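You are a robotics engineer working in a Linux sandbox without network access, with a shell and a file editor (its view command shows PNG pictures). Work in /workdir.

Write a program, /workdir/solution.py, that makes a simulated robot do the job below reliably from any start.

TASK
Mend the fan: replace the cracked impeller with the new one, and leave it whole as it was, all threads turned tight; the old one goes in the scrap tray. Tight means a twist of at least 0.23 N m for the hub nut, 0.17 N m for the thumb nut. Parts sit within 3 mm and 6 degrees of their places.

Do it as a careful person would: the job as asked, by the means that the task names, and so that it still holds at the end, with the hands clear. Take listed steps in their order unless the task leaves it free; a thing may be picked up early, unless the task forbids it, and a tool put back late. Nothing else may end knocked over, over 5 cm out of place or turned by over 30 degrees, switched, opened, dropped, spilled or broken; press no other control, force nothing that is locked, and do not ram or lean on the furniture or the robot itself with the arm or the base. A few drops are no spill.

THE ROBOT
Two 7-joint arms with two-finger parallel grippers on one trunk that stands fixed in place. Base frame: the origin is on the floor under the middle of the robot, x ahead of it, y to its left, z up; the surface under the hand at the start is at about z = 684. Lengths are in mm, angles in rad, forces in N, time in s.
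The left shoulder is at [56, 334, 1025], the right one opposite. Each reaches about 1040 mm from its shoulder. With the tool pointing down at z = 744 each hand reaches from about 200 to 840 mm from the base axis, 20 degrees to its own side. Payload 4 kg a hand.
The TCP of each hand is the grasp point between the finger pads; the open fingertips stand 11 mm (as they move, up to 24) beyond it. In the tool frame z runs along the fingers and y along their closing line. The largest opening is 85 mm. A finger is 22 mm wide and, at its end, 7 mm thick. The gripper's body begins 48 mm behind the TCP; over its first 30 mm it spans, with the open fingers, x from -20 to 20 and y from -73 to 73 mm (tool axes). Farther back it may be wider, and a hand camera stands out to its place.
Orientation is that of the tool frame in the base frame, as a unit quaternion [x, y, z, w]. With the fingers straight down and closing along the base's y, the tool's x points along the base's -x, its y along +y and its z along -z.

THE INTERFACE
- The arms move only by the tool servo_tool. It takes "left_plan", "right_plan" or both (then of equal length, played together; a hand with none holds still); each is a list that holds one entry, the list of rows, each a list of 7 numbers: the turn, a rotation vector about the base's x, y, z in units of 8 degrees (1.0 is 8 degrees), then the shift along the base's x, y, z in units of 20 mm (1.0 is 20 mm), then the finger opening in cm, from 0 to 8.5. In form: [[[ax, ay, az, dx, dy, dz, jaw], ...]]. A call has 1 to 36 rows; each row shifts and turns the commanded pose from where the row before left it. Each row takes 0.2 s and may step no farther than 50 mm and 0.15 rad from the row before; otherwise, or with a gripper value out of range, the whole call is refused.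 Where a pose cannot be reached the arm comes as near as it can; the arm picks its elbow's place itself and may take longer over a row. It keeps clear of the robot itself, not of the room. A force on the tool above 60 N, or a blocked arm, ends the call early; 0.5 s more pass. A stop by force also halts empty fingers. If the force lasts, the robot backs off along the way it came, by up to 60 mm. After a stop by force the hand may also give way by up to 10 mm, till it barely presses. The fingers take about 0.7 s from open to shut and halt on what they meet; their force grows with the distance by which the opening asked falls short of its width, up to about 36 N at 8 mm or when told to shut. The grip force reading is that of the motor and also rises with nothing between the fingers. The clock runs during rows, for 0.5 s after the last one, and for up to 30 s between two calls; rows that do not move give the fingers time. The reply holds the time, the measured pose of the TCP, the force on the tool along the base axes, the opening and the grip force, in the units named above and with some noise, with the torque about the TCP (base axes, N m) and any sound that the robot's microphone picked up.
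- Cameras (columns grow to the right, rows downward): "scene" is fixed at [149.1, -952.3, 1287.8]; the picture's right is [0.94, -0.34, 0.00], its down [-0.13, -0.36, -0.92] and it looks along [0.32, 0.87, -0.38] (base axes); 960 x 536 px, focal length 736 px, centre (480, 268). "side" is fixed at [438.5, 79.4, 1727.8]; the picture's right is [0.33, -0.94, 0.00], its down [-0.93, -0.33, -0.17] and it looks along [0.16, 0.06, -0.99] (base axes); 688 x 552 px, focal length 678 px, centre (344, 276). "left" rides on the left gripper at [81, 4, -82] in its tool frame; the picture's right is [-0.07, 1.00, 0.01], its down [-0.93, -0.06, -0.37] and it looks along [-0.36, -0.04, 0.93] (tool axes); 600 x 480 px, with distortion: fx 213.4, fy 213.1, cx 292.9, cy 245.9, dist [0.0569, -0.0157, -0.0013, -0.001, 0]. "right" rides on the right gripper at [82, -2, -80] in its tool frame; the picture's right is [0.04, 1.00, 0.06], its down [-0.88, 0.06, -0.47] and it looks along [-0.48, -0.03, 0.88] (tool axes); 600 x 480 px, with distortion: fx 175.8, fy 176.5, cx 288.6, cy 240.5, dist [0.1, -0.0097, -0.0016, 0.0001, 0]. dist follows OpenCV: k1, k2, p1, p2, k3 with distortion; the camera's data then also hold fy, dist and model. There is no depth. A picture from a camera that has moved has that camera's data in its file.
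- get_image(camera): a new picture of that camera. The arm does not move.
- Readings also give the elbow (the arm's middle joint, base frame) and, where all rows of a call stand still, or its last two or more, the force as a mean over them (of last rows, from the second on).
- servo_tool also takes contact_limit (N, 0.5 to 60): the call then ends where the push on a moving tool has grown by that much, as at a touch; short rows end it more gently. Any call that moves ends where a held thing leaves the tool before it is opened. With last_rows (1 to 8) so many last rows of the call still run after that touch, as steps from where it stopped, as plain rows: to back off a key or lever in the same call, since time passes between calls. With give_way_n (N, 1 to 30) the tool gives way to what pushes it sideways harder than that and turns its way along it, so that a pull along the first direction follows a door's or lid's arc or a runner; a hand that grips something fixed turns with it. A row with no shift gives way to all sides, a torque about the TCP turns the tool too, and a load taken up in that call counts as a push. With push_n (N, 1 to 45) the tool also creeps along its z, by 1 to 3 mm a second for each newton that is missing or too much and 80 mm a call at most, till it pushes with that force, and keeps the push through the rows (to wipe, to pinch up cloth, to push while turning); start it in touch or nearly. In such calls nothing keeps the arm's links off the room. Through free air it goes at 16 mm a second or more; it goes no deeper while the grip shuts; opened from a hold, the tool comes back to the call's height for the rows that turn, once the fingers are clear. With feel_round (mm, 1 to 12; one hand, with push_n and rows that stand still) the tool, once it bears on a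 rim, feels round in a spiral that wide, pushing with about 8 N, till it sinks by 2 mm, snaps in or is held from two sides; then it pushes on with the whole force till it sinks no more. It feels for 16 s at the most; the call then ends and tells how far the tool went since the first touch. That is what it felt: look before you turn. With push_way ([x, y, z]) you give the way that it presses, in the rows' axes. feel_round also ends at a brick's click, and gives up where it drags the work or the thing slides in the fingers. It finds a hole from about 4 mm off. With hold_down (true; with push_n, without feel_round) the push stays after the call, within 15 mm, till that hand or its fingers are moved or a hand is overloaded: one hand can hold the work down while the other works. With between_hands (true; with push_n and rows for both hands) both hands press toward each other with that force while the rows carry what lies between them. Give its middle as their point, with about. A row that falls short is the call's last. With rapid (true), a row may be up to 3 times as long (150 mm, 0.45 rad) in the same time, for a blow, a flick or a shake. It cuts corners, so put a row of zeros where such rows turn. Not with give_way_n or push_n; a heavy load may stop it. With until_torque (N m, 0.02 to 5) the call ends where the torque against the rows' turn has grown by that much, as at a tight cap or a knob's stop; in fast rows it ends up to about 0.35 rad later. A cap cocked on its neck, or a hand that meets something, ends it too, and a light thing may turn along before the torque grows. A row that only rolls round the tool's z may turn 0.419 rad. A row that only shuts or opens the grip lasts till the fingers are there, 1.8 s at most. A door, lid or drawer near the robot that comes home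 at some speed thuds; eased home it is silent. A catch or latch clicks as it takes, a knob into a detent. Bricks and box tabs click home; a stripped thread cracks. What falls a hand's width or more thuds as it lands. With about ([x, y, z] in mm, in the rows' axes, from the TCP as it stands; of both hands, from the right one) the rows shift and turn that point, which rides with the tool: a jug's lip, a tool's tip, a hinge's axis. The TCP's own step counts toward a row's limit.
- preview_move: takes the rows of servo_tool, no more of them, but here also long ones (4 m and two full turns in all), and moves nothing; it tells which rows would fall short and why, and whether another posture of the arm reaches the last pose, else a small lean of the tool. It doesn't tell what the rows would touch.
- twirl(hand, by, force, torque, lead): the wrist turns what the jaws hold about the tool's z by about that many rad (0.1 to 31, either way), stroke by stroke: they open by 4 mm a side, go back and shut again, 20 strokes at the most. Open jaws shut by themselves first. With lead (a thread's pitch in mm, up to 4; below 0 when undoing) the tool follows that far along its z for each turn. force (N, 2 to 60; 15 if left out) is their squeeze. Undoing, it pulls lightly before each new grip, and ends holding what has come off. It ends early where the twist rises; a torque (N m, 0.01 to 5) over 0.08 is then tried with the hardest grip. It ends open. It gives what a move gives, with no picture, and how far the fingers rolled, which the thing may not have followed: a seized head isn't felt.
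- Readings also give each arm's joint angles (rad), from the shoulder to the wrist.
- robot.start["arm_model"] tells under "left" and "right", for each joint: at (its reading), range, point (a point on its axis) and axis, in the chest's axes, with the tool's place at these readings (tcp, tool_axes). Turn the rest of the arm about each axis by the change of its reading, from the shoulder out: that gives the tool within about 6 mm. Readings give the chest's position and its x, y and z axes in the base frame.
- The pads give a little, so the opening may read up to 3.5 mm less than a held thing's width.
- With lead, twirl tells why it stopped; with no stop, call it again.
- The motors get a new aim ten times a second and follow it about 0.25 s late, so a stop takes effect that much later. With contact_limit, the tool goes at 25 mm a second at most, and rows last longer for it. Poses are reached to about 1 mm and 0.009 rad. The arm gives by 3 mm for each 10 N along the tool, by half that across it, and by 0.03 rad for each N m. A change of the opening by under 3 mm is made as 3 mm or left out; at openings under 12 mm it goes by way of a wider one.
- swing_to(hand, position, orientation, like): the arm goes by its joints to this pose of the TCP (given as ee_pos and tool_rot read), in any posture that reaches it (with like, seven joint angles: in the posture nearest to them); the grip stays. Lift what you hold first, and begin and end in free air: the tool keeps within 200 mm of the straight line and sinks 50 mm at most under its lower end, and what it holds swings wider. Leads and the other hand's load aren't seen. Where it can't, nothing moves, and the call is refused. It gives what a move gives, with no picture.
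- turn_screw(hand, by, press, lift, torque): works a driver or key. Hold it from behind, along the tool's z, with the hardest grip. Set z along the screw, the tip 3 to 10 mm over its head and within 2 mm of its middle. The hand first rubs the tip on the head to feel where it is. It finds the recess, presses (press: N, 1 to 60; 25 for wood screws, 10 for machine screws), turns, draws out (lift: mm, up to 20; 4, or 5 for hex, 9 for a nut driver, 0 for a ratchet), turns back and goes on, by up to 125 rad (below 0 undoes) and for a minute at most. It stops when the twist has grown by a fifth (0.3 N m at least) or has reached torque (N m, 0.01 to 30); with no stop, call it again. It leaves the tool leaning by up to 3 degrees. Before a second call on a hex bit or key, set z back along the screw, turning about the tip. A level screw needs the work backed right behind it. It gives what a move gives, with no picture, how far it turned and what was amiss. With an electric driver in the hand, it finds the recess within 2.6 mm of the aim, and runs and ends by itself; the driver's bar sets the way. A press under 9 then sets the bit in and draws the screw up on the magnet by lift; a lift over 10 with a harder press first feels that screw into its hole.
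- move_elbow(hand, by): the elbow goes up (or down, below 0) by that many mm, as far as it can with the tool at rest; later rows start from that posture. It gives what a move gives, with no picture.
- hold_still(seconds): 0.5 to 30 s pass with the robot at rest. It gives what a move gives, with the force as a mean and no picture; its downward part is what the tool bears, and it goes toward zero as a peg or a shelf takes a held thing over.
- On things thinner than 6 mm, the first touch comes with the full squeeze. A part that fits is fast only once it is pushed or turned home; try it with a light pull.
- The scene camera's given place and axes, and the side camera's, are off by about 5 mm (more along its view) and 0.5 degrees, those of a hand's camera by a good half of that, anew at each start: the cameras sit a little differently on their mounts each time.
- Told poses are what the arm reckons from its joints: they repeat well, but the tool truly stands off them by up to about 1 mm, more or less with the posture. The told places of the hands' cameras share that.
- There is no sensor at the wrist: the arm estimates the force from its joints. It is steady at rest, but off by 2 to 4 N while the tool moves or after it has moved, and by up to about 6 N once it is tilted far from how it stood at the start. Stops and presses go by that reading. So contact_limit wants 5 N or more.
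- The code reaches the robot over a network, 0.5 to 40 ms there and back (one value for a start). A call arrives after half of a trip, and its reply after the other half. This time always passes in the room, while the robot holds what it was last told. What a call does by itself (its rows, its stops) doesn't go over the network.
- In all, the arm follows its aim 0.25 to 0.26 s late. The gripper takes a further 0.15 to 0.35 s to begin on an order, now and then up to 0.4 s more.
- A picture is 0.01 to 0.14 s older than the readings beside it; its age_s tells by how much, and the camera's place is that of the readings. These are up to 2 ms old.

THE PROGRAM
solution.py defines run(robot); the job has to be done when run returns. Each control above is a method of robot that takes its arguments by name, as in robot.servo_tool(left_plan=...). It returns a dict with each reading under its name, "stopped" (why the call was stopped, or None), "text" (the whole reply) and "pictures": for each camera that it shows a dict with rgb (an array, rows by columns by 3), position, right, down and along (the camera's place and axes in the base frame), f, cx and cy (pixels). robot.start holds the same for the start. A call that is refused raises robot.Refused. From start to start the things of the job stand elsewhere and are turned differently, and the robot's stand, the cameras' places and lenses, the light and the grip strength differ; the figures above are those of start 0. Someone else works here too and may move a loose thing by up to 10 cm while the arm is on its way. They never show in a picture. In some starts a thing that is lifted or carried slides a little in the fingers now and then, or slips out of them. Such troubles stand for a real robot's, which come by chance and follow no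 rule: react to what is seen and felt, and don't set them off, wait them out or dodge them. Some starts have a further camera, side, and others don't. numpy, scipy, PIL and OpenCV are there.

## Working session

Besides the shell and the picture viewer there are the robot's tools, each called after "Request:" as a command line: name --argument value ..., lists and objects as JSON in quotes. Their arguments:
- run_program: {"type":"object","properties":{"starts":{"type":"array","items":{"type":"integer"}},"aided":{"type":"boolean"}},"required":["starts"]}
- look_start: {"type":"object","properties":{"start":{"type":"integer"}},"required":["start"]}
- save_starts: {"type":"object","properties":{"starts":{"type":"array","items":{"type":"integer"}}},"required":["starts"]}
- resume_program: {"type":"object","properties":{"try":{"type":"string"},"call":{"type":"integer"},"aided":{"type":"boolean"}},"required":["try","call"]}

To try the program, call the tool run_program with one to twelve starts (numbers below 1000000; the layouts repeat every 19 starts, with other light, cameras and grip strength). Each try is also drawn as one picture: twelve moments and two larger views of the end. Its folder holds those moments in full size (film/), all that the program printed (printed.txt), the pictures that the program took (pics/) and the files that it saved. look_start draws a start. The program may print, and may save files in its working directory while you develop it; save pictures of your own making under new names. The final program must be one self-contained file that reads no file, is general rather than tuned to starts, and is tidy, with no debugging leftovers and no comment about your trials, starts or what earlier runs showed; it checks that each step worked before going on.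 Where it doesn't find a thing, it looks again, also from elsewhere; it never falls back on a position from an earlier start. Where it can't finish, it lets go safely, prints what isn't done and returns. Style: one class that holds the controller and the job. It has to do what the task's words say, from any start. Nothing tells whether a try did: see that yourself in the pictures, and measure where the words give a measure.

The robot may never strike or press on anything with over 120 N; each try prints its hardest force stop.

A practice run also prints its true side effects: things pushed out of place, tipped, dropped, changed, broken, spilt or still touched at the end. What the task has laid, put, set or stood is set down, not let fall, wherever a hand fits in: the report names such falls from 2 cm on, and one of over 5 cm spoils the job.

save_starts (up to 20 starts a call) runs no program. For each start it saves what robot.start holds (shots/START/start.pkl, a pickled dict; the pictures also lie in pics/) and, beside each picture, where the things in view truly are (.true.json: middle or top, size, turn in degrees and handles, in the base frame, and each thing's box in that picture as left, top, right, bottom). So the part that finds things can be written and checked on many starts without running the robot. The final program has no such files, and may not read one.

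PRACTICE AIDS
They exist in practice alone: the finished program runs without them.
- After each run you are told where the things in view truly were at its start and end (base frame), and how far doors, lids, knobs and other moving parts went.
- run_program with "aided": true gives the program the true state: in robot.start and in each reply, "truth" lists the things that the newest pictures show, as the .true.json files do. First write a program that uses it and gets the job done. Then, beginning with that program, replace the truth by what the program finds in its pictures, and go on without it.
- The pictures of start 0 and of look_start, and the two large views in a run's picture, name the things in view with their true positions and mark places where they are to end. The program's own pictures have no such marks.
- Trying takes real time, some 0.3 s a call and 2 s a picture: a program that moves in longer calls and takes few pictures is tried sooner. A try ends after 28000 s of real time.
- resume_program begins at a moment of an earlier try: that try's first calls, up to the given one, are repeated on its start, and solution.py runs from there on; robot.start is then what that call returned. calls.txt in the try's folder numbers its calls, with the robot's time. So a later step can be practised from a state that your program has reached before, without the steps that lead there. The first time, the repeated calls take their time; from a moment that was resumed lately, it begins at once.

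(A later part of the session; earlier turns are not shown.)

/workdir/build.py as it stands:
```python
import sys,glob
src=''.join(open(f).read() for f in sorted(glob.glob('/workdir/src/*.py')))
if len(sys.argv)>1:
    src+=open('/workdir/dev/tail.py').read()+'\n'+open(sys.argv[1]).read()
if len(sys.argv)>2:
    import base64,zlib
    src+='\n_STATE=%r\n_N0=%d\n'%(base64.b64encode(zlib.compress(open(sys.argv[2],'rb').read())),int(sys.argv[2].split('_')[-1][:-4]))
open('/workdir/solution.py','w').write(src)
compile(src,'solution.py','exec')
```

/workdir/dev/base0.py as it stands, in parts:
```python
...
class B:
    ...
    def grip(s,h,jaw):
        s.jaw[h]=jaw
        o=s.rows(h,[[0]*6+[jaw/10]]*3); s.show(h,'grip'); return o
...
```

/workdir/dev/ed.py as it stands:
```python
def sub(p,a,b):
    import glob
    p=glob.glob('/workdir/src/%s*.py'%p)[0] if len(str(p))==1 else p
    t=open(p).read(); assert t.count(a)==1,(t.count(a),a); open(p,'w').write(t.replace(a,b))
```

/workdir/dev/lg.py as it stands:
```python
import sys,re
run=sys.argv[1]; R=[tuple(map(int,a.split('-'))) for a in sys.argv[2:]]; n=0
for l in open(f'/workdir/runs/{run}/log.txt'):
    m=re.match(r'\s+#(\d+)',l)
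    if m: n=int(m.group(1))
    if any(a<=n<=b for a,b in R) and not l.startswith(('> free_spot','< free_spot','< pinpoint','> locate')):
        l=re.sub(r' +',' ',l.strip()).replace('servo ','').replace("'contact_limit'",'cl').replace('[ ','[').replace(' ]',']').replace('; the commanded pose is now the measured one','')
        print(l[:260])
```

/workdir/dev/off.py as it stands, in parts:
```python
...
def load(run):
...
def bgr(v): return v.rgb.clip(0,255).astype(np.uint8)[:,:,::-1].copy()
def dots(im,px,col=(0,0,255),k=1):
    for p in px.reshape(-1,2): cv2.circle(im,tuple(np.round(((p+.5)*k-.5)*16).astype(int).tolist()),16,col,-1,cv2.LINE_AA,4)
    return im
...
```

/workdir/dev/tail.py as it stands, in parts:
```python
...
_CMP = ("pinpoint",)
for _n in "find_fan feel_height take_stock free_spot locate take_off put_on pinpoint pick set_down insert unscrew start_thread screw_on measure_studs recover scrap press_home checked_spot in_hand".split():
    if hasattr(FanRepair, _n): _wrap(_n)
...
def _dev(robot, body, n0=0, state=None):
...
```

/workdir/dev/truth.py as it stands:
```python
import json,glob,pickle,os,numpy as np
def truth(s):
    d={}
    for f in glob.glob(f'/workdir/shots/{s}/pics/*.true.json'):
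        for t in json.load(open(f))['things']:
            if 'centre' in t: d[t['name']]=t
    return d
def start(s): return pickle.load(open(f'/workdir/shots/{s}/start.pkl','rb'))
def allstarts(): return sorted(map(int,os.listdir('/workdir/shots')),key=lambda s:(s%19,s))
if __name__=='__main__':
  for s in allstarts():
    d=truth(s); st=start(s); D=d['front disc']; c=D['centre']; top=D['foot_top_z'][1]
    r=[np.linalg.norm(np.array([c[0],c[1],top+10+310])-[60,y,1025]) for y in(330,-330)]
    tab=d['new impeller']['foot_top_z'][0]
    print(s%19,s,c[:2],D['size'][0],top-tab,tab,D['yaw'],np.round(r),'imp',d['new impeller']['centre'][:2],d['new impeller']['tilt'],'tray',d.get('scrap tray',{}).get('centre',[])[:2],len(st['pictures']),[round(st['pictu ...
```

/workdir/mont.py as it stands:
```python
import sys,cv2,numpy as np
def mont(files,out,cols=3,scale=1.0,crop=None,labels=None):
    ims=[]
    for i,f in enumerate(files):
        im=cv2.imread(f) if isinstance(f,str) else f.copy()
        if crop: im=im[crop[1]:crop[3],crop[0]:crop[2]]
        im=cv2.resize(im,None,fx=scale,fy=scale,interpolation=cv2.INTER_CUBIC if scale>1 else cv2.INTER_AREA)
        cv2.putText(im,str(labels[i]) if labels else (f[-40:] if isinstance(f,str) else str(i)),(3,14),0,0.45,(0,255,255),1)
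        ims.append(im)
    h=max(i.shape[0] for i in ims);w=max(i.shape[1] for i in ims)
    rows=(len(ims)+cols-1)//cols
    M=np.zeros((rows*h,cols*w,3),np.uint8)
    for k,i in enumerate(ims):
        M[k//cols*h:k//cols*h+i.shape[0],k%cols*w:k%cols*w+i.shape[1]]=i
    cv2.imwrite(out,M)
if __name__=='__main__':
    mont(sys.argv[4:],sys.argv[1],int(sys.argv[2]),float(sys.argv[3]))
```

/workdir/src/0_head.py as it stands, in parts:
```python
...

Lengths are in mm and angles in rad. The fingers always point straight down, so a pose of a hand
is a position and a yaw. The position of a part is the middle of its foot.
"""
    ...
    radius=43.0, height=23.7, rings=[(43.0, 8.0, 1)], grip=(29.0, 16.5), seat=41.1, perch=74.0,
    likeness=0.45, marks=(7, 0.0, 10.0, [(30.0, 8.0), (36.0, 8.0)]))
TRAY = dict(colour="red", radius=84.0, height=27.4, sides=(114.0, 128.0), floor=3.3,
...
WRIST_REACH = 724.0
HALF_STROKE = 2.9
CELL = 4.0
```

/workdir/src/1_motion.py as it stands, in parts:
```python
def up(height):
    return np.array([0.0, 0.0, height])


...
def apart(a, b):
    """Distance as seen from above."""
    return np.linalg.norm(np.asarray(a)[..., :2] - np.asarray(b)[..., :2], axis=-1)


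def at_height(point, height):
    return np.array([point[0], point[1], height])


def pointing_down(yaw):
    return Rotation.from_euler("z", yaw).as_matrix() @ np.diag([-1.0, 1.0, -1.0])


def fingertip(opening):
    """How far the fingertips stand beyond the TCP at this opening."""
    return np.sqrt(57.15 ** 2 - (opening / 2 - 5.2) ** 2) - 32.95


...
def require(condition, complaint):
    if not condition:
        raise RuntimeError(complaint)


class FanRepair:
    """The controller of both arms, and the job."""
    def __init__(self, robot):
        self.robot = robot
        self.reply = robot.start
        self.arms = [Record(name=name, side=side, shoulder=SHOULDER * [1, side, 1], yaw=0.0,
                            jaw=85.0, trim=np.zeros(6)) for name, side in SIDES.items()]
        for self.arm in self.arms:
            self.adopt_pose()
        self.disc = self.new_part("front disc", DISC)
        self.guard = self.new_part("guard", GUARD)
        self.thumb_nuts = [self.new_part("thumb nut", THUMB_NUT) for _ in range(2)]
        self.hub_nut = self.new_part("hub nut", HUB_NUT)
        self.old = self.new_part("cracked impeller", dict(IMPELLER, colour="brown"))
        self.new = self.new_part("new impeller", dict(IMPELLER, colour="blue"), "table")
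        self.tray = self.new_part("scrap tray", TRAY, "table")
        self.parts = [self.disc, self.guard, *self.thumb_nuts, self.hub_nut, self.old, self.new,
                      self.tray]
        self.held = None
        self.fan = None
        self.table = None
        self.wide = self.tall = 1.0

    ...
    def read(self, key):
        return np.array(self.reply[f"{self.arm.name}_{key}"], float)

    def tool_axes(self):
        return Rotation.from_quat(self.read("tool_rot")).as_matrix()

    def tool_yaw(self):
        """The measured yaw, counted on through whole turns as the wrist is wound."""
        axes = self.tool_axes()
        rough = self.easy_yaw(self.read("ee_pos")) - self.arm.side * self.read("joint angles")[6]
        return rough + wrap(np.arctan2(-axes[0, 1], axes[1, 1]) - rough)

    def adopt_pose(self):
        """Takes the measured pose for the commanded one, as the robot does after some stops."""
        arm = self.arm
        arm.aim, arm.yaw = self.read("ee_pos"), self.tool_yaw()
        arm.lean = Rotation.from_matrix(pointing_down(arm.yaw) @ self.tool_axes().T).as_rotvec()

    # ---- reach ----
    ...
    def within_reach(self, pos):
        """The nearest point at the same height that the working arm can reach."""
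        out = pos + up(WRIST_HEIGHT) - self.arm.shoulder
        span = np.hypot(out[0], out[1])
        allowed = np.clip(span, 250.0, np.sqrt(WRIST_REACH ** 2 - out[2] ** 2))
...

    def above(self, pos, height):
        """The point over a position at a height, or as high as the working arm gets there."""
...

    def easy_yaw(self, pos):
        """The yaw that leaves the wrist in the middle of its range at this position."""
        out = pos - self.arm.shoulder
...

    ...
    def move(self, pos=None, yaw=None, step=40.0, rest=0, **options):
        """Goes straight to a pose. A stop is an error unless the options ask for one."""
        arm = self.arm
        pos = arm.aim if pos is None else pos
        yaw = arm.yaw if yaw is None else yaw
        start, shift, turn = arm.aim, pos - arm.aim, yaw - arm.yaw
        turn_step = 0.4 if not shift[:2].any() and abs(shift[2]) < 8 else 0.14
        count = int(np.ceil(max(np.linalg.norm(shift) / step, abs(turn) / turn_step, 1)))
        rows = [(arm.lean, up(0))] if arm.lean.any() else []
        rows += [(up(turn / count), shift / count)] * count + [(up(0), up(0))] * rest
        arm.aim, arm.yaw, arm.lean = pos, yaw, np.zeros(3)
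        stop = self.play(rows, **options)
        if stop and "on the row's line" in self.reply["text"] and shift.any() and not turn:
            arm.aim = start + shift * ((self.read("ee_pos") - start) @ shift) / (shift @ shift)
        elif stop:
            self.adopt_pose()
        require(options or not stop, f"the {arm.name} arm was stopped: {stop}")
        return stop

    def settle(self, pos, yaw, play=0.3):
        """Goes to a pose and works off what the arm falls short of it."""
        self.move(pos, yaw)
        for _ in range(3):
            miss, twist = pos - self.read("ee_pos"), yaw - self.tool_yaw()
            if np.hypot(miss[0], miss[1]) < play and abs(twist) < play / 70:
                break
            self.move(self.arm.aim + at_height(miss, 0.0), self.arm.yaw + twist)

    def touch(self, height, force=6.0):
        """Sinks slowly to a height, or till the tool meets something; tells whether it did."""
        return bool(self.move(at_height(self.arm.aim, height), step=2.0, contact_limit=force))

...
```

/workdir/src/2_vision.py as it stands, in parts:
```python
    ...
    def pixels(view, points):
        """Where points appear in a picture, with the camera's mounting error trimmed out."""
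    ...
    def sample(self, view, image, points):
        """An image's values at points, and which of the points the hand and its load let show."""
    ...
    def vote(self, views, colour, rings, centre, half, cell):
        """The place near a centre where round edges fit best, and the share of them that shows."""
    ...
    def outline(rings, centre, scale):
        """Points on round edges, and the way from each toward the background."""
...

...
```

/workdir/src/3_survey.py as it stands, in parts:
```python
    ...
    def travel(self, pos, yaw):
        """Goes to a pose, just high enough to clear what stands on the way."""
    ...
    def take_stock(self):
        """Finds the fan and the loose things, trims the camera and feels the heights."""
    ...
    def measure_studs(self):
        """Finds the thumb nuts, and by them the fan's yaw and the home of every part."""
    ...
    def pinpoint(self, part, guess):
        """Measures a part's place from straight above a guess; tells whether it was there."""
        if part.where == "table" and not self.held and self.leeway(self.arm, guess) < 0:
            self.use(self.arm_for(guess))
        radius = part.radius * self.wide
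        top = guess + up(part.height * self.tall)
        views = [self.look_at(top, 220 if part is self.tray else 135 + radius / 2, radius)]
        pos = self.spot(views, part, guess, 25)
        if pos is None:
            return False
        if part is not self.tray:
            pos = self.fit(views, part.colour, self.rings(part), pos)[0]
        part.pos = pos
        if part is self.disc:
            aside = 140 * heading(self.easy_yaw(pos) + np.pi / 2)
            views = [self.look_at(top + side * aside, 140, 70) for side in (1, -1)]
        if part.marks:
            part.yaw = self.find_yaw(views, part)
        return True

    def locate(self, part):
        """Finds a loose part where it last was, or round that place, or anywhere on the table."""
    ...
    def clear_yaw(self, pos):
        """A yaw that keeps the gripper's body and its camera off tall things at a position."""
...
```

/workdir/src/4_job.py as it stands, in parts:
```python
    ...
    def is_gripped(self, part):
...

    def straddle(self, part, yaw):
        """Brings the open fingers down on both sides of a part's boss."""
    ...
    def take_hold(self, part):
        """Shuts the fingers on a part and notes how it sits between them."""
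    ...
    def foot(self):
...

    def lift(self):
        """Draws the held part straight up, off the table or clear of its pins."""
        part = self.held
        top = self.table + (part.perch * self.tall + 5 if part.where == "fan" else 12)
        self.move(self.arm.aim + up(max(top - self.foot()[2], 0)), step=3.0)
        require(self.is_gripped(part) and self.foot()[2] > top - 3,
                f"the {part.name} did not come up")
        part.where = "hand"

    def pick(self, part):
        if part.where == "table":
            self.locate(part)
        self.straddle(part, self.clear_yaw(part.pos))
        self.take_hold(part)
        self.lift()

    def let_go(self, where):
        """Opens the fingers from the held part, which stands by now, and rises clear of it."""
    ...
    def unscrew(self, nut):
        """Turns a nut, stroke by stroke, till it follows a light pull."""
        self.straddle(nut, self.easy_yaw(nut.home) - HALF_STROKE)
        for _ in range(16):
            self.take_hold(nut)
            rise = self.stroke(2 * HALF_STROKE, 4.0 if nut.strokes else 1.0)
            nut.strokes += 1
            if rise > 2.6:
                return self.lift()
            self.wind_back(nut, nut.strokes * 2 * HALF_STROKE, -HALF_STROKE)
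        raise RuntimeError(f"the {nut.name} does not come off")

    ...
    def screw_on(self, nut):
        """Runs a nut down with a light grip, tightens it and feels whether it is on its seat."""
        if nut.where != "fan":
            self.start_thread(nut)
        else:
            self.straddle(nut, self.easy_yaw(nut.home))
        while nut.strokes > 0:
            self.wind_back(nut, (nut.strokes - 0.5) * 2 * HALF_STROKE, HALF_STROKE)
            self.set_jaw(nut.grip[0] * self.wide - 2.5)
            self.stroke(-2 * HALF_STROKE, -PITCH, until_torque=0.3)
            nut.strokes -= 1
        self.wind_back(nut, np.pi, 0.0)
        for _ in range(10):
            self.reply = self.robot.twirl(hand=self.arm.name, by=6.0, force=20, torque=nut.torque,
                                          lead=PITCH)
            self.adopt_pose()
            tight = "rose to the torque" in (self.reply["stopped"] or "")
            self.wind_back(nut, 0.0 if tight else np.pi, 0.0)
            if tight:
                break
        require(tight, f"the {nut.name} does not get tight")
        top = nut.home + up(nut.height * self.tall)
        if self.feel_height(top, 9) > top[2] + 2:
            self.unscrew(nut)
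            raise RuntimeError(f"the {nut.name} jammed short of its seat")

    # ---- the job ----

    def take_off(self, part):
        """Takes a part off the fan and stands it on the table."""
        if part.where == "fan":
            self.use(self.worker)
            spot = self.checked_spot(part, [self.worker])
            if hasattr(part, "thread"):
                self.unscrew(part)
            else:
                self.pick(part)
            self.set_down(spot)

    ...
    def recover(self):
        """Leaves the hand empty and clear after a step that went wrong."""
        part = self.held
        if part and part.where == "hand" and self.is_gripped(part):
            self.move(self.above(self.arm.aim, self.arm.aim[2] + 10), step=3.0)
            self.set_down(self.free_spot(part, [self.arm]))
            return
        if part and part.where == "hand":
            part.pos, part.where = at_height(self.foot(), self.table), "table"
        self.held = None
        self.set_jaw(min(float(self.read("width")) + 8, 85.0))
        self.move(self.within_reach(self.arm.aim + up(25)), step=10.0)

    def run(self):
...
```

```bash
cd /workdir && python3 - <<'E'
exec(open('dev/ed.py').read())
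sub(0,'''The fingers always point straight down, so a pose of a hand
is a position and a yaw.''','''The fingers point straight down, so a pose of a hand is a
position and a yaw.''')
sub(0,'HALF_STROKE = 2.9\n','HALF_STROKE = 3.1\nPULLING_PITCH = 0.65\n')
sub(1,'''def pointing_down(yaw):
    return Rotation.from_euler("z", yaw).as_matrix()''','''def pointing_down(yaw, pitch=0.0):
    return Rotation.from_euler("ZY", [yaw, pitch]).as_matrix()''')
sub(1,'yaw=0.0,\n                            jaw','pitch=0.0,\n                            jaw')
sub(1,'''        arm.lean = Rotation.from_matrix(pointing_down(arm.yaw) @ self.tool_axes().T).as_rotvec()
''','''        wanted = pointing_down(arm.yaw, arm.pitch)
        arm.lean = Rotation.from_matrix(wanted @ self.tool_axes().T).as_rotvec()
''')
sub(1,'''        rows = [(arm.lean, up(0))] if arm.lean.any() else []
''','''        leans = int(np.ceil(np.linalg.norm(arm.lean) / 0.06))
        rows = [(arm.lean / leans, up(0)) for _ in range(leans)]
''')
t=open('src/1_motion.py').read()
a=t.index('        for _ in range(3):\n            miss'); b=t.index('    def touch(')
t=t[:a]+'''        for gain in (0.9, 0.6, 0.5, 0.5):
            miss, twist = at_height(pos - self.read("ee_pos"), 0.0), yaw - self.tool_yaw()
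            tilt = np.linalg.norm(self.tool_axes()[:, 2] - pointing_down(yaw, self.arm.pitch)[:, 2])
            if max(np.linalg.norm(miss), 65 * abs(twist), 35 * tilt) < play:
                break
            self.adopt_pose()
            self.move(self.arm.aim + gain * miss, self.arm.yaw + gain * twist)
        self.arm.aim, self.arm.yaw = at_height(pos, self.read("ee_pos")[2]), yaw

    def pitch_to(self, pitch):
        """Leans the hand about its TCP, with the wrist toward the robot."""
        self.arm.pitch = pitch
        self.adopt_pose()
        self.move()

'''+t[b:]
open('src/1_motion.py','w').write(t.replace('play=0.3)','play=0.35)'))
sub(4,'''    def take_off(self, part):''','''    def pull_loose(self, disc):
        """Pulls the disc out of its catches; a stretched arm has to lean its hand to do so."""
        yaw = self.easy_yaw(disc.pos)
        width = disc.grip[0] * self.wide
        for pitch, elbow in ((0.0, 0), (PULLING_PITCH, 0), (PULLING_PITCH, -130)):
            tip = disc.pos + up(disc.grip[1] * self.tall + 5 * np.sin(pitch))
            pos = tip - pointing_down(yaw, pitch) @ [-10 * np.sin(pitch), 0.0, fingertip(width)]
            self.arm.jaw = width + 11
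            self.travel(pos + up(24), yaw)
            self.pitch_to(pitch)
            self.shift_elbow(elbow)
            self.settle(pos + up(22), yaw, 0.5)
            require(not self.touch(pos[2]), "the fingers landed on top of the knob")
            self.take_hold(disc)
            self.move(self.arm.aim + up(18), step=2.0, contact_limit=50)
            loose = self.foot()[2] > disc.pos[2] + 10 and self.is_gripped(disc)
            if loose and not pitch:
                return
            if loose:
                self.touch(pos[2] - 2, 5)
            self.let_go("fan")
            self.shift_elbow(-elbow)
            self.pitch_to(0.0)
            disc.pos = self.fan + up(disc.seat * self.tall)
            if loose:
                return self.grasp(disc)
        raise RuntimeError("the front disc does not come loose")

    def take_off(self, part):''')
sub(4,'''            if hasattr(part, "thread"):
                self.unscrew(part)
            else:
                self.pick(part)
''','''            if part is self.disc:
                self.pull_loose(part)
            elif part is self.guard:
                self.grasp(part)
            else:
                self.unscrew(part)
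            self.lift()
''')
sub(4,'''    def pick(self, part):
        if part.where == "table":
            self.locate(part)
        self.straddle(part, self.clear_yaw(part.pos))
        self.take_hold(part)
        self.lift()
''','''    def grasp(self, part):
        self.straddle(part, self.clear_yaw(part.pos))
        self.take_hold(part)

    def pick(self, part):
        if part.where == "table":
            self.locate(part)
        self.grasp(part)
        self.lift()
''')
sub(4,'return self.lift()','return')
sub(4,'''            self.unscrew(nut)
            raise''','''            self.unscrew(nut)
            self.lift()
            raise''')
sub(4,'''        self.move(self.within_reach(self.arm.aim + up(25)), step=10.0)
''','''        self.move(self.above(self.arm.aim, self.arm.aim[2] + 25), step=10.0)
        self.pitch_to(0.0)
''')
sub(4,'''        part = self.held
        if part and part.where == "hand" and''','''        part = self.held
        self.move(self.read("ee_pos"))
        if part and part.where == "hand" and''')
sub(1,'''    def touch(''','''    def shift_elbow(self, rise):
        if rise:
            self.reply = self.robot.move_elbow(hand=self.arm.name, by=rise)

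    def touch(''')
sub('/workdir/dev/tail.py','pinpoint pick','pull_loose pinpoint pick')
sub(0,'marks=(7, 0.0,','marks=(7, 0.175,')
E
cat > dev/x_pull.py <<'E'
def run(robot):
    def body(J):
        J.take_stock()
        mv=FanRepair.move
        def slow(s,pos=None,yaw=None,step=40.,rest=0,**o):
            if o.get('contact_limit')!=50: return mv(s,pos,yaw,step,rest,**o)
            F=[]; z=s.read('ee_pos')[2]
            for i in range(16):
                mv(s,s.arm.aim+up(1.0))
                F.append(float(-s.read('ft_force')[2]))
                if 'pop' in s.reply['text']: F.append('pop'); break
            print('r',round(apart(s.fan,s.arm.shoulder)),'pitch',s.arm.pitch,F[-5:])
            return mv(s,pos,yaw,step,rest,**o)
        FanRepair.move=slow
        J.take_off(J.disc); J.measure_studs()
    _dev(robot, body)
E
python3 build.py dev/x_pull.py
```

```text
(no output)
```

Request:
run_program --starts '[42,47,19,32,6,1004,26,14]' --aided true

```text
start 42: the program ran to its end; ended at 197 s after 148 calls; force stops 0; side effects: none; picture: runs/014_start42/film.png
truly, at the start (base frame, mm): new impeller middle [436.0, 120.0, 818.0], turned -145.0 degrees; finger guard middle [639.0, 3.0, 900.0], turned -84.0 degrees; hub nut middle [639.0, 3.0, 891.0], turned -84.0 degrees; thumb nut middle [631.0, 74.0, 891.0], turned -84.0 degrees; thumb nut middle [646.0, -68.0, 891.0], turned -84.0 degrees; front disc middle [639.0, 3.0, 908.0], turned -84.0 degrees; cracked impeller middle [640.0, 3.0, 867.0], turned -84.0 degrees; scrap tray top [684.0, -240.0, 808.0], turned -89.0 degrees; scrap tray middle [684.0, -240.0, 820.0], turned -89.0 degrees
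truly, at the end (base frame, mm): new impeller middle [436.0, 120.0, 818.0], turned -145.0 degrees; finger guard middle [639.0, 3.0, 900.0], turned -84.0 degrees; hub nut middle [639.0, 3.0, 891.0], turned -84.0 degrees; thumb nut middle [631.0, 74.0, 891.0], turned -84.0 degrees; thumb nut middle [646.0, -68.0, 891.0], turned -84.0 degrees; front disc middle [612.0, 232.0, 850.0], turned -65.0 degrees; cracked impeller middle [640.0, 3.0, 867.0], turned -84.0 degrees; scrap tray top [684.0, -240.0, 808.0], turned -89.0 degrees; leaflet middle [911.0, 35.0, 953.0], turned -89.0 degrees; scrap tray middle [684.0, -240.0, 820.0], turned -89.0 degrees
r 665 pitch 0.0 [13.9, 13.9, 14.0, 13.9, 14.1]
r 665 pitch 0.65 [21.0, 22.1, 23.3, 24.5, 25.7]
r 665 pitch 0.65 [21.7, 23.1, 24.5, -6.0, 'pop']

start 47: the program ran to its end; ended at 56 s after 28 calls; force stops 0; side effects: none; picture: runs/014_start47/film.png
truly, at the start (base frame, mm): new impeller middle [565.0, -402.0, 799.0], turned 141.0 degrees; finger guard middle [671.0, -136.0, 881.0], turned -95.0 degrees; thumb nut middle [665.0, -207.0, 871.0], turned -95.0 degrees; front disc middle [671.0, -136.0, 888.0], turned -95.0 degrees; cracked impeller middle [672.0, -136.0, 848.0], turned -95.0 degrees; scrap tray top [671.0, 78.0, 789.0], turned -117.0 degrees; scrap tray middle [671.0, 78.0, 801.0], turned -117.0 degrees
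truly, at the end (base frame, mm): new impeller middle [565.0, -402.0, 799.0], turned 141.0 degrees; finger guard middle [671.0, -136.0, 881.0], turned -95.0 degrees; thumb nut middle [665.0, -207.0, 871.0], turned -95.0 degrees; front disc middle [671.0, -136.0, 888.0], turned -95.0 degrees; cracked impeller middle [672.0, -136.0, 848.0], turned -95.0 degrees; scrap tray top [671.0, 78.0, 789.0], turned -117.0 degrees
 ~~~~^^^
  File "solution.py", line 1069, in body
    J.take_stock()
    ~~~~~~~~~~~~^^
  File "solution.py", line 1025, in g
    r = f(s, *a, **k)
  File "solution.py", line 514, in take_stock
    rim, radius = self.find_fan(views)
                  ~~~~~~~~~~~~~^^^^^^^
  File "solution.py", line 1025, in g
    r = f(s, *a, **k)
  File "solution.py", line 487, in find_fan
    require(shift, "the fan is nowhere to be seen")
    ~~~~~~~^^^^^^^^^^^^^^^^^^^^^^^^^^^^^^^^^^^^^^^^
  File "solution.py", line 94, in require
    raise RuntimeError(complaint)
RuntimeError: the fan is nowhere to be seen

start 19: the program ran to its end; ended at 102 s after 63 calls; force stops 0; side effects: none; picture: runs/014_start19/film.png
truly, at the start (base frame, mm): new impeller middle [509.0, 305.0, 695.0], turned 135.0 degrees; finger guard middle [647.0, 120.0, 760.0], turned -87.0 degrees; hub nut middle [647.0, 120.0, 752.0], turned -87.0 degrees; thumb nut middle [643.0, 183.0, 753.0], turned -87.0 degrees; thumb nut middle [650.0, 56.0, 753.0], turned -87.0 degrees; front disc middle [647.0, 120.0, 766.0], turned -87.0 degrees; cracked impeller middle [648.0, 120.0, 734.0], turned -87.0 degrees; scrap tray top [656.0, -84.0, 687.0], turned -53.0 degrees; scrap tray middle [656.0, -84.0, 697.0], turned -53.0 degrees
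truly, at the end (base frame, mm): new impeller middle [509.0, 305.0, 695.0], turned 135.0 degrees; finger guard middle [647.0, 120.0, 760.0], turned -87.0 degrees; hub nut middle [647.0, 120.0, 752.0], turned -87.0 degrees; thumb nut middle [643.0, 183.0, 753.0], turned -87.0 degrees; thumb nut middle [650.0, 56.0, 753.0], turned -87.0 degrees; front disc middle [440.0, 152.0, 721.0], turned -115.0 degrees; cracked impeller middle [648.0, 120.0, 734.0], turned -87.0 degrees; scrap tray top [656.0, -84.0, 687.0], turned -53.0 degrees; scrap tray middle [656.0, -84.0, 697.0], turned -53.0 degrees; leaflet middle [926.0, 231.0, 805.0], turned -81.0 degrees
r 622 pitch 0.0 [2.6, 1.6, 'pop']

start 32: the program ran to its end; ended at 184 s after 144 calls; force stops 0; side effects: none; picture: runs/014_start32/film.png
truly, at the start (base frame, mm): new impeller middle [523.0, -357.0, 631.0], turned -128.0 degrees; finger guard middle [601.0, -1.0, 694.0], turned -91.0 degrees; hub nut middle [601.0, -1.0, 686.0], turned -91.0 degrees; thumb nut middle [603.0, 64.0, 687.0], turned -91.0 degrees; thumb nut middle [600.0, -67.0, 687.0], turned -91.0 degrees; front disc middle [601.0, -1.0, 699.0], turned -91.0 degrees; cracked impeller middle [602.0, -1.0, 669.0], turned -91.0 degrees; scrap tray top [541.0, 364.0, 623.0], turned -52.0 degrees; scrap tray middle [541.0, 364.0, 632.0], turned -52.0 degrees
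truly, at the end (base frame, mm): new impeller middle [523.0, -357.0, 631.0], turned -128.0 degrees; finger guard middle [601.0, -1.0, 694.0], turned -91.0 degrees; hub nut middle [601.0, -1.0, 686.0], turned -91.0 degrees; thumb nut middle [603.0, 64.0, 687.0], turned -91.0 degrees; thumb nut middle [600.0, -67.0, 687.0], turned -91.0 degrees; front disc middle [388.0, 16.0, 655.0], turned -76.0 degrees; cracked impeller middle [602.0, -1.0, 669.0], turned -91.0 degrees; scrap tray top [541.0, 364.0, 623.0], turned -52.0 degrees; leaflet middle [895.0, 59.0, 737.0], turned -73.0 degrees; scrap tray middle [541.0, 364.0, 632.0], turned -52.0 degrees
r 633 pitch 0.0 [20.3, 20.7, 21.4, 21.7, 22.1]
r 633 pitch 0.65 [23.5, 25.3, 26.8, 28.2, 28.6]
r 633 pitch 0.65 [26.1, 27.7, 29.3, 30.8, 32.3]

start 6: the program ran to its end; ended at 109 s after 77 calls; force stops 0; side effects: none; picture: runs/014_start6/film.png
truly, at the start (base frame, mm): new impeller middle [628.0, 253.0, 711.0], turned -160.0 degrees; finger guard middle [630.0, -54.0, 774.0], turned -95.0 degrees; hub nut middle [630.0, -54.0, 767.0], turned -95.0 degrees; thumb nut middle [635.0, 10.0, 767.0], turned -95.0 degrees; thumb nut middle [624.0, -117.0, 767.0], turned -95.0 degrees; front disc middle [630.0, -54.0, 780.0], turned -95.0 degrees; cracked impeller middle [631.0, -54.0, 749.0], turned -95.0 degrees; scrap tray top [657.0, -339.0, 703.0], turned -102.0 degrees; scrap tray middle [657.0, -339.0, 712.0], turned -102.0 degrees
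truly, at the end (base frame, mm): new impeller middle [628.0, 253.0, 711.0], turned -160.0 degrees; finger guard middle [630.0, -54.0, 774.0], turned -95.0 degrees; hub nut middle [630.0, -54.0, 767.0], turned -95.0 degrees; thumb nut middle [635.0, 10.0, 767.0], turned -95.0 degrees; thumb nut middle [624.0, -117.0, 767.0], turned -95.0 degrees; front disc middle [463.0, 72.0, 736.0], turned -76.0 degrees; cracked impeller middle [631.0, -54.0, 749.0], turned -95.0 degrees; scrap tray top [657.0, -339.0, 703.0], turned -102.0 degrees; scrap tray middle [657.0, -339.0, 712.0], turned -102.0 degrees; leaflet middle [964.0, -139.0, 825.0], turned -93.0 degrees
r 634 pitch 0.0 [15.3, 15.7, 15.8, 3.0, 'pop']

start 1004: the program ran to its end; ended at 107 s after 64 calls; force stops 0; side effects: none; picture: runs/014_start1004/film.png
truly, at the start (base frame, mm): new impeller middle [577.0, 214.0, 702.0], turned 94.0 degrees; finger guard middle [614.0, 36.0, 766.0], turned -91.0 degrees; hub nut middle [614.0, 36.0, 759.0], turned -91.0 degrees; thumb nut middle [615.0, 99.0, 759.0], turned -91.0 degrees; thumb nut middle [614.0, -27.0, 759.0], turned -91.0 degrees; front disc middle [614.0, 36.0, 772.0], turned -91.0 degrees; cracked impeller middle [615.0, 36.0, 740.0], turned -91.0 degrees; scrap tray top [455.0, -137.0, 694.0], turned -73.0 degrees; scrap tray middle [455.0, -137.0, 703.0], turned -73.0 degrees
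truly, at the end (base frame, mm): new impeller middle [577.0, 214.0, 702.0], turned 94.0 degrees; finger guard middle [614.0, 36.0, 766.0], turned -91.0 degrees; hub nut middle [614.0, 36.0, 759.0], turned -91.0 degrees; thumb nut middle [615.0, 99.0, 759.0], turned -91.0 degrees; thumb nut middle [614.0, -27.0, 759.0], turned -91.0 degrees; front disc middle [417.0, 96.0, 727.0], turned -119.0 degrees; cracked impeller middle [615.0, 36.0, 740.0], turned -91.0 degrees; scrap tray top [455.0, -137.0, 694.0], turned -73.0 degrees; scrap tray middle [455.0, -137.0, 703.0], turned -73.0 degrees; leaflet middle [836.0, -82.0, 803.0], turned -90.0 degrees
r 628 pitch 0.0 [-2.6, 'pop']

start 26: the program ran to its end; ended at 157 s after 113 calls; force stops 0; side effects: none; picture: runs/014_start26/film.png
truly, at the start (base frame, mm): new impeller middle [708.0, 284.0, 716.0], turned 82.0 degrees; finger guard middle [560.0, -67.0, 790.0], turned -92.0 degrees; hub nut middle [560.0, -67.0, 782.0], turned -92.0 degrees; thumb nut middle [562.0, -3.0, 782.0], turned -92.0 degrees; thumb nut middle [558.0, -130.0, 782.0], turned -92.0 degrees; front disc middle [560.0, -67.0, 797.0], turned -92.0 degrees; cracked impeller middle [561.0, -67.0, 761.0], turned -92.0 degrees; scrap tray top [586.0, -438.0, 708.0], turned -85.0 degrees
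truly, at the end (base frame, mm): new impeller middle [708.0, 284.0, 716.0], turned 82.0 degrees; finger guard middle [560.0, -67.0, 790.0], turned -92.0 degrees; hub nut middle [560.0, -67.0, 782.0], turned -92.0 degrees; thumb nut middle [562.0, -3.0, 782.0], turned -92.0 degrees; thumb nut middle [558.0, -130.0, 782.0], turned -92.0 degrees; front disc middle [365.0, 4.0, 745.0], turned -72.0 degrees; cracked impeller middle [561.0, -67.0, 761.0], turned -92.0 degrees; scrap tray top [586.0, -438.0, 708.0], turned -85.0 degrees; leaflet middle [856.0, -159.0, 844.0], turned -105.0 degrees; scrap tray middle [586.0, -438.0, 718.0], turned -85.0 degrees
r 565 pitch 0.0 [11.1, 12.7, 14.3, 3.1, 'pop']

start 14: the program ran to its end; ended at 109 s after 73 calls; force stops 0; side effects: none; picture: runs/014_start14/film.png
truly, at the start (base frame, mm): new impeller middle [568.0, 248.0, 815.0], turned -24.0 degrees; finger guard middle [543.0, 88.0, 889.0], turned -84.0 degrees; hub nut middle [543.0, 88.0, 881.0], turned -84.0 degrees; thumb nut middle [536.0, 157.0, 881.0], turned -84.0 degrees; thumb nut middle [551.0, 19.0, 881.0], turned -84.0 degrees; front disc middle [543.0, 88.0, 896.0], turned -84.0 degrees; cracked impeller middle [544.0, 88.0, 859.0], turned -84.0 degrees; scrap tray top [678.0, -232.0, 806.0], turned -70.0 degrees
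truly, at the end (base frame, mm): new impeller middle [568.0, 248.0, 815.0], turned -24.0 degrees; finger guard middle [543.0, 88.0, 889.0], turned -84.0 degrees; hub nut middle [543.0, 88.0, 881.0], turned -84.0 degrees; thumb nut middle [536.0, 157.0, 881.0], turned -84.0 degrees; thumb nut middle [551.0, 19.0, 881.0], turned -84.0 degrees; front disc middle [333.0, 164.0, 844.0], turned -111.0 degrees; cracked impeller middle [544.0, 88.0, 859.0], turned -84.0 degrees; scrap tray top [678.0, -232.0, 806.0], turned -70.0 degrees
r 540 pitch 0.0 [-0.1, 2.6, 5.5, 1.1, 'pop']
```

```bash
cd /workdir; grep -n "move_\|pop" runs/014_start32/log.txt | cut -c1-200; python3 dev/lg.py 014_start32 44-48 62-66 91-99 112-134;  grep -A12 "pop" runs/014_start42/log.txt | cut -c7-150; grep -h "CMP\|END\|vote" runs/014*/log.txt | cut -c1-200
cat > /tmp/a.py <<'E'
exec(open('/workdir/dev/off.py').read())
J,V=load('014_start47'); V=list(V.values())
for k in (4,6,8,10):
  print(J.vote(V[k-4:k],'white',[(80,0,1)],[671,-136,908],30,5.0), J.vote(V[:k],'white',[(80,0,1)],[671,-136,908],30,5.0))
P,N=J.outline([(81.5,0,1)],np.array([671,-136,908.]),1)
mont([dots(bgr(v),J.pixels(v,P[J.sample(v,v.rgb[...,0],P)[1]])) for v in V],'/workdir/v/m.png',4,0.7)
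E
python3 /tmp/a.py
```

```text
112:      #96 128s r move_ [593.5  -6.8 771.3] yaw -148.4 F [ 0.3 -0.1 -0.6] Mz 0.14 w 37.8 0.0 j7 -1.627 {'by': -130} 
132:      #116 146s r servo [591.3  -7.9 762.4] yaw -148.4 F [ 0.2 -1.  -2.3] Mz 0.18 w 26.9 52.1 j7 -1.609 {'contact_limit': 50} heard: pop
136:      #120 154s r move_ [593.   -6.9 770.9] yaw -148.4 F [ 0.  -0.7 -1.9] Mz 0.03 w 37.8 0.0 j7 -0.934 {'by': 130} 
#44 78s r [601.3 -1.7 745.6] yaw -148.9 F [-1.3 0.5 -0.5] Mz 0.04 w 26.9 52.5 j7 -0.262
#45 79s r [601.3 -1.7 745.6] yaw -148.9 F [-0.9 0.1 -0.7] Mz 0.03 w 26.9 52.6 j7 -0.262
#46 80s r [601.3 -1.7 745.6] yaw -148.9 F [-0.2 0.4 -3.] Mz 0.05 w 26.9 52.4 j7 -0.262
#47 80s r [601.3 -1.7 745.6] yaw -148.9 F [0.4 0.5 -5.7] Mz 0.02 w 26.9 53.2 j7 -0.262
#48 81s r [601.3 -1.7 745.6] yaw -148.9 F [0.7 0.6 -8.4] Mz 0.03 w 26.9 52.8 j7 -0.262
#62 92s r [601.4 -1.6 746.1] yaw -148.9 F [-0.3 -0.2 0.3] Mz -0.02 w 38.6 0.1 j7 -0.264
#63 92s r [601.6 -1.5 765.7] yaw -148.9 F [0.5 -2.2 -0.5] Mz 0.0 w 38.6 0.1 j7 -0.257
#64 93s r [601.3 -1.7 765.1] yaw -148.9 F [0.5 -2.3 -0.6] Mz -0.02 w 38.6 0.0 j7 -0.257
#65 94s r [601.4 -1.8 772.8] yaw -148.9 F [-0.4 -0.7 -0.6] Mz -0.03 w 38.6 0.1 j7 -0.255
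#66 95s r [593. -7.4 773.] yaw -148.9 F [-0.4 -0.3 0.4] Mz 0.05 w 38.6 0.1 j7 -0.267
#91 120s r [592.9 -6.5 766.6] yaw -148.9 F [0.6 0.3 -0.1] Mz 0.08 w 37.8 0.1 j7 -0.344
#92 121s r [592.7 -6.8 773.5] yaw -148.9 F [1.2 -0.3 -0.4] Mz 0.03 w 37.8 0.0 j7 -0.342
#93 122s r [592.9 -6.7 773.1] yaw -148.9 F [0.8 -0.1 -0.3] Mz 0.06 w 37.8 0.1 j7 -0.342
#94 123s r [593.1 -6.7 771.1] yaw -148.9 F [1. -0.7 -0.2] Mz 0.08 w 37.8 0.0 j7 -0.342
#95 126s r [593.4 -6.5 771.8] yaw -148.4 F [0.9 -0.6 -1.7] Mz 0.23 w 37.8 0.0 j7 -0.862
#96 128s r move_ [593.5 -6.8 771.3] yaw -148.4 F [0.3 -0.1 -0.6] Mz 0.14 w 37.8 0.0 j7 -1.627 {'by': -130}
#97 129s r [593.3 -6.7 769.7] yaw -148.4 F [0.3 0. -1.2] Mz 0.12 w 37.8 0.0 j7 -1.621
#98 132s r [593.4 -6.8 746.9] yaw -148.4 F [0.1 -0.3 -0.1] Mz 0.05 w 37.8 0.1 j7 -1.593 {cl: 6.0}
#99 133s r [593.3 -6.8 746.9] yaw -148.4 F [-0.3 -0.3 0.1] Mz 0.07 w 26.9 52.9 j7 -1.593
#112 143s r [593.4 -6.7 747.1] yaw -148.4 F [3.1 1.3 -27.7] Mz 0.01 w 26.9 53.4 j7 -1.614
#113 143s r [593.4 -6.7 747.1] yaw -148.5 F [3.7 1.7 -29.3] Mz 0.01 w 26.9 52.8 j7 -1.616
#114 144s r [593.4 -6.7 747.1] yaw -148.5 F [4.2 1.8 -30.8] Mz 0.02 w 26.9 52.4 j7 -1.618
#115 145s r [593.4 -6.7 747.2] yaw -148.4 F [4.9 2.1 -32.3] Mz 0.01 w 26.9 53.0 j7 -1.62
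#116 146s r [591.3 -7.9 762.4] yaw -148.4 F [0.2 -1. -2.3] Mz 0.18 w 26.9 52.1 j7 -1.609 {cl: 50} heard: pop
#117 149s r [591.9 -7.4 748.7] yaw -148.4 F [0.3 -0.6 0.2] Mz 0.07 w 26.9 52.8 j7 -1.587 {cl: 5} TOUCH
#118 151s r [593.1 -6.7 750.8] yaw -148.4 F [-0.2 -1.2 -0.2] Mz 0.19 w 37.8 0.0 j7 -1.592
#119 152s r [592.8 -7. 771.] yaw -148.5 F [-0.2 -0.9 -0.7] Mz 0.07 w 37.8 0.0 j7 -1.611
#120 154s r move_ [593. -6.9 770.9] yaw -148.4 F [0. -0.7 -1.9] Mz 0.03 w 37.8 0.0 j7 -0.934 {'by': 130}
#121 157s r [593. -7.3 770.7] yaw -148.7 F [-0.4 -0.4 0.] Mz 0.06 w 37.8 0.0 j7 -0.393
#122 158s r [592.7 -6.9 772.6] yaw -148.7 F [-0.2 -0.5 0.1] Mz 0.09 w 37.8 0.0 j7 -0.393
#123 159s r [600.8 -2.3 773.5] yaw -148.7 F [-0.6 -1.3 0.6] Mz 0.02 w 37.8 0.1 j7 -0.374
#124 160s r [600.7 -2. 763.8] yaw -148.7 F [-0.3 -0.5 0.] Mz 0.05 w 37.8 0.1 j7 -0.377
#125 160s r [600.7 -2. 763.9] yaw -148.7 F [-0.4 -0.5 -0.2] Mz 0.07 w 37.8 0.1 j7 -0.377
#126 163s r [600.9 -1.9 745.8] yaw -148.7 F [-0.3 -0.6 0.6] Mz -0.01 w 37.8 0.1 j7 -0.382 {cl: 6.0}
#127 164s r [600.9 -1.9 745.9] yaw -148.7 F [-0.4 -0.6 0.8] Mz 0.01 w 26.5 53.0 j7 -0.382
#128 166s r [601.2 -2.1 760.2] yaw -148.8 F [0. -0.6 -0.8] Mz 0.08 w 26.5 53.0 j7 -0.375
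> set_down [[388. 16. 619.4]] #128
#129 167s r [600.5 -2.4 806.5] yaw -148.7 F [-0.9 -0.1 -1.6] Mz -0.1 w 26.5 52.6 j7 -0.363
#130 168s r [387.7 15.4 807.] yaw -133.7 F [-0.8 -1.2 -1.2] Mz 0.19 w 26.5 52.4 j7 -0.613
#131 170s r [387.3 16.1 715.5] yaw -133.7 F [-1.1 -1.6 -1.1] Mz 0.1 w 26.5 53.4 j7 -0.728
#132 172s r [388.1 16.9 700.7] yaw -133.7 F [-0.8 -1.1 0.9] Mz 0.14 w 26.5 52.9 j7 -0.738 {cl: 6.0} TOUCH
#133 174s r [387.7 16. 700.8] yaw -133.7 F [-0.5 -1.1 -0.3] Mz 0.1 w 38.6 0.1 j7 -0.74
#134 175s r [387.8 15.8 721.2] yaw -133.7 F [-0.3 0.1 -0.7] Mz -0.07 w 38.6 0.0 j7 -0.714
> measure_studs [] #134
#113 153s l servo [634.2   7.1 984.9] yaw 150.7 F [ 1.5 -0.1  6. ] Mz -0.4 w 29.3 81.6 j7 1.031  heard: pop
#114 154s l servo [630.6   8.3 980.6] yaw 150.6 F [ 1.9 -0.2 -2.2] Mz -0.43 w 29.3 81.9 j7 1.023 {'contact_limit': 50} 
#115 156s l servo [631.2   7.1 964.5] yaw 150.6 F [ 2.2 -1.3  0.4] Mz -0.29 w 29.3 81.3 j7 1.054 {'contact_limit': 5} TOUCH
#116 158s l servo [630.5   8.6 964.4] yaw 150.7 F [ 0.6 -0.9 -0.7] Mz -0.12 w 40.3 0.0 j7 1.045  
#117 159s l servo [630.5   8.4 984.1] yaw 150.6 F [ 0.7 -0.5 -1.2] Mz -0.29 w 40.3 0.1 j7 1.007  
#118 162s l move_ [630.8   8.5 984.5] yaw 150.7 F [ 2.2  0.3 -2.1] Mz -0.37 w 40.3 0.1 j7 0.447 {'by': 130} 
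#119 165s l servo [630.7   8.3 984. ] yaw 150.3 F [-0.6  0.8  0.4] Mz -0.17 w 40.3 0.0 j7 0.143  
#120 166s l servo [630.5   8.5 992.1] yaw 150.3 F [-0.6  0.9 -0.6] Mz 0.06 w 40.3 0.0 j7 0.136  
#121 167s l servo [638.8   3.1 992.7] yaw 150.3 F [-0.3  0.6 -0.4] Mz -0.12 w 40.3 0.1 j7 0.113  
#122 167s l servo [637.9   3.3 983.1] yaw 150.3 F [-0.3  1.7  0.8] Mz -0.02 w 40.3 0.1 j7 0.124  
#123 168s l servo [638.1   3.6 982.6] yaw 150.3 F [-0.2  1.8  0.7] Mz -0.03 w 40.3 0.0 j7 0.124  
#124 169s l servo [639.    2.8 981.8] yaw 150.3 F [-0.9  2.3  0.6] Mz -0.04 w 40.3 0.1 j7 0.117  
#125 170s l servo [639.2   3.3 982.2] yaw 150.9 F [-0.3  3.6 -0.6] Mz -0.13 w 40.3 0.2 j7 0.105  
  vote blue [577.3 215.  690.4] 0.81
  vote brass [613.8 -27.6 752.5] 0.96
  CMP thumb nut [614.  -27.7 752.5] err [-0.  -0.7  0.5] yaw 0.0 -91.0 tilt 0
  vote brass [615.4  99.2 752.5] 0.98
  CMP thumb nut [615.4  99.  752.5] err [ 0.4 -0.   0.5] yaw 0.0 -91.0 tilt 0
END table 690.4370621035954 wide 0.9633905201677294 tall 0.947242206235012 fan [614.7  35.7 690.4] trim [[-1.88, -2.96, -2.95, -0.53, -0.25, 0.02], [0.0, 0.0, 0.0, 0.0, 0.0, 0.0]]
  vote blue [565.2 248.  802. ] 0.71
  vote brass [550.4  18.3 873.2] 0.96
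  CMP thumb nut [550.5  18.6 873.2] err [-0.5 -0.4  0.2] yaw 0.0 -84.0 tilt 0
  vote brass [535.3 156.6 873.2] 0.98
  CMP thumb nut [535.6 156.8 873.2] err [-0.4 -0.2  0.2] yaw 0.0 -84.0 tilt 0
END table 802.0370621035954 wide 1.0566810921534846 tall 1.0871302957633893 fan [543.1  87.7 802. ] trim [[-0.76, 2.88, 2.86, -0.62, -0.07, 0.22], [0.0, 0.0, 0.0, 0.0, 0.0, 0.0]]
  vote blue [507.3 306.2 683.8] 0.78
  vote brass [649.3  56.1 746. ] 0.93
  CMP thumb nut [648.8  55.6 746. ] err [-1.2 -0.4 -0. ] yaw 0.0 -87.0 tilt 0
  vote brass [641.5 181.5 746. ] 0.96
  CMP thumb nut [642.  182.4 746. ] err [-1.  -0.6 -0. ] yaw 0.0 -87.0 tilt 0
END table 683.8370621035954 wide 0.9664435262095876 tall 0.9488409272581938 fan [645.4 119.  683.8] trim [[-2.65, 2.54, 4.36, 0.44, 0.07, -0.2], [0.0, 0.0, 0.0, 0.0, 0.0, 0.0]]
  vote blue [709.  277.4 702.9] 0.31
  vote blue [414.2 -58.6 702.9] 0.05
  vote blue [453.2 101.9 702.9] 0.06
  vote blue [279.2 -72.1 702.9] 0.07
  vote blue [ 411.2 -255.1  702.9] 0.05
  vote blue [474.2 -52.6 702.9] 0.12
  vote blue [ 276.  -417.5  702.9] 0.04
  vote blue [ 573.2 -246.5  702.9] 0.06
  vote blue [ 291.  -253.   702.9] 0.06
  vote blue [ 546.2 -265.   702.9] 0.07
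  vote blue [283.5  43.  702.9] 0.06
  vote blue [708.2 283.  702.9] 0.74
  vote blue [709.7 283.  702.9] 0.62
  CMP new impeller [709.4 282.9 702.9] err [ 1.4 -1.1 -1.1] yaw -21.6 82.0 tilt 0
  vote brass [ 557.8 -128.1  773.7] 0.93
  CMP thumb nut [ 558.3 -129.2  773.7] err [ 0.3  0.8 -0.3] yaw 0.0 -92.0 tilt 0
  vote brass [561.6  -2.6 773.7] 0.96
  CMP thumb nut [561.6  -2.5 773.7] err [-0.4  0.5 -0.3] yaw 0.0 -92.0 tilt 0
END table 702.9370621035954 wide 0.9658743310395601 tall 1.079936051159073 fan [560.  -65.8 702.9] trim [[0.0, 0.0, 0.0, 0.0, 0.0, 0.0], [-0.09, -0.11, 0.98, -0.2, 0.44, -0.02]]
  vote blue [ 522.6 -356.5  619.4] 0.76
  vote brass [599.6 -66.  679.9] 0.97
  CMP thumb nut [599.7 -66.8 679.9] err [-0.3  0.2 -0.1] yaw 0.0 -91.0 tilt 0
  vote brass [602.5  63.8 679.9] 0.97
  CMP thumb nut [602.7  63.9 679.9] err [-0.3 -0.1 -0.1] yaw 0.0 -91.0 tilt 0
END table 619.4370621035954 wide 0.9977461241286097 tall 0.9232613908872902 fan [601.2  -1.5 619.4] trim [[0.0, 0.0, 0.0, 0.0, 0.0, 0.0], [-2.93, 1.21, 0.36, 0.3, -0.39, -0.34]]
  vote blue [433.5 122.8 802.7] 0.74
  vote brass [646.4 -67.9 882. ] 0.97
  CMP thumb nut [646.1 -67.7 882. ] err [ 0.1  0.3 -1. ] yaw 0.0 -84.0 tilt 0
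  vote brass [631.4  74.7 882. ] 0.98
  CMP thumb nut [631.4  74.6 882. ] err [ 0.4  0.6 -1. ] yaw 0.0 -84.0 tilt 0
END table 802.7370621035955 wide 1.0895442934425335 tall 1.2102318145483613 fan [638.8   3.4 802.7] trim [[-1.23, 0.1, 0.53, 0.21, -0.03, 0.41], [0.0, 0.0, 0.0, 0.0, 0.0, 0.0]]
END table None wide 1.0 tall 1.0 fan None trim [[0.0, 0.0, 0.0, 0.0, 0.0, 0.0], [0.0, 0.0, 0.0, 0.0, 0.0, 0.0]]
  vote blue [626.6 252.6 699.6] 0.75
  vote brass [ 624.8 -117.   760.4] 0.97
  CMP thumb nut [ 625.3 -117.2  760.4] err [ 1.3 -0.2  0.4] yaw 0.0 -95.0 tilt 0
  vote brass [635.9   9.9 760.4] 0.97
  CMP thumb nut [635.8  10.  760.4] err [ 0.8 -0.   0.4] yaw 0.0 -95.0 tilt 0
END table 699.6370621035954 wide 0.9685187822101174 tall 0.9280575539568348 fan [630.5 -53.6 699.6] trim [[0.0, 0.0, 0.0, 0.0, 0.0, 0.0], [-1.43, -0.98, -6.15, 0.03, -0.09, -0.0]]
(array([ 661., -136.,  908.]), np.float64(0.166554245124923)) (array([ 661., -136.,  908.]), np.float64(0.166554245124923))
(array([ 671., -136.,  908.]), np.float64(0.48667816441357103)) (array([ 671., -136.,  908.]), np.float64(0.3731825239981849))
(array([ 671., -136.,  908.]), np.float64(0.43777092578303467)) (array([ 671., -136.,  908.]), np.float64(0.27988689299863867))
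(array([ 661., -156.,  908.]), np.float64(0.07108005507371053)) (array([ 671., -136.,  908.]), np.float64(0.23738552755211867))
```

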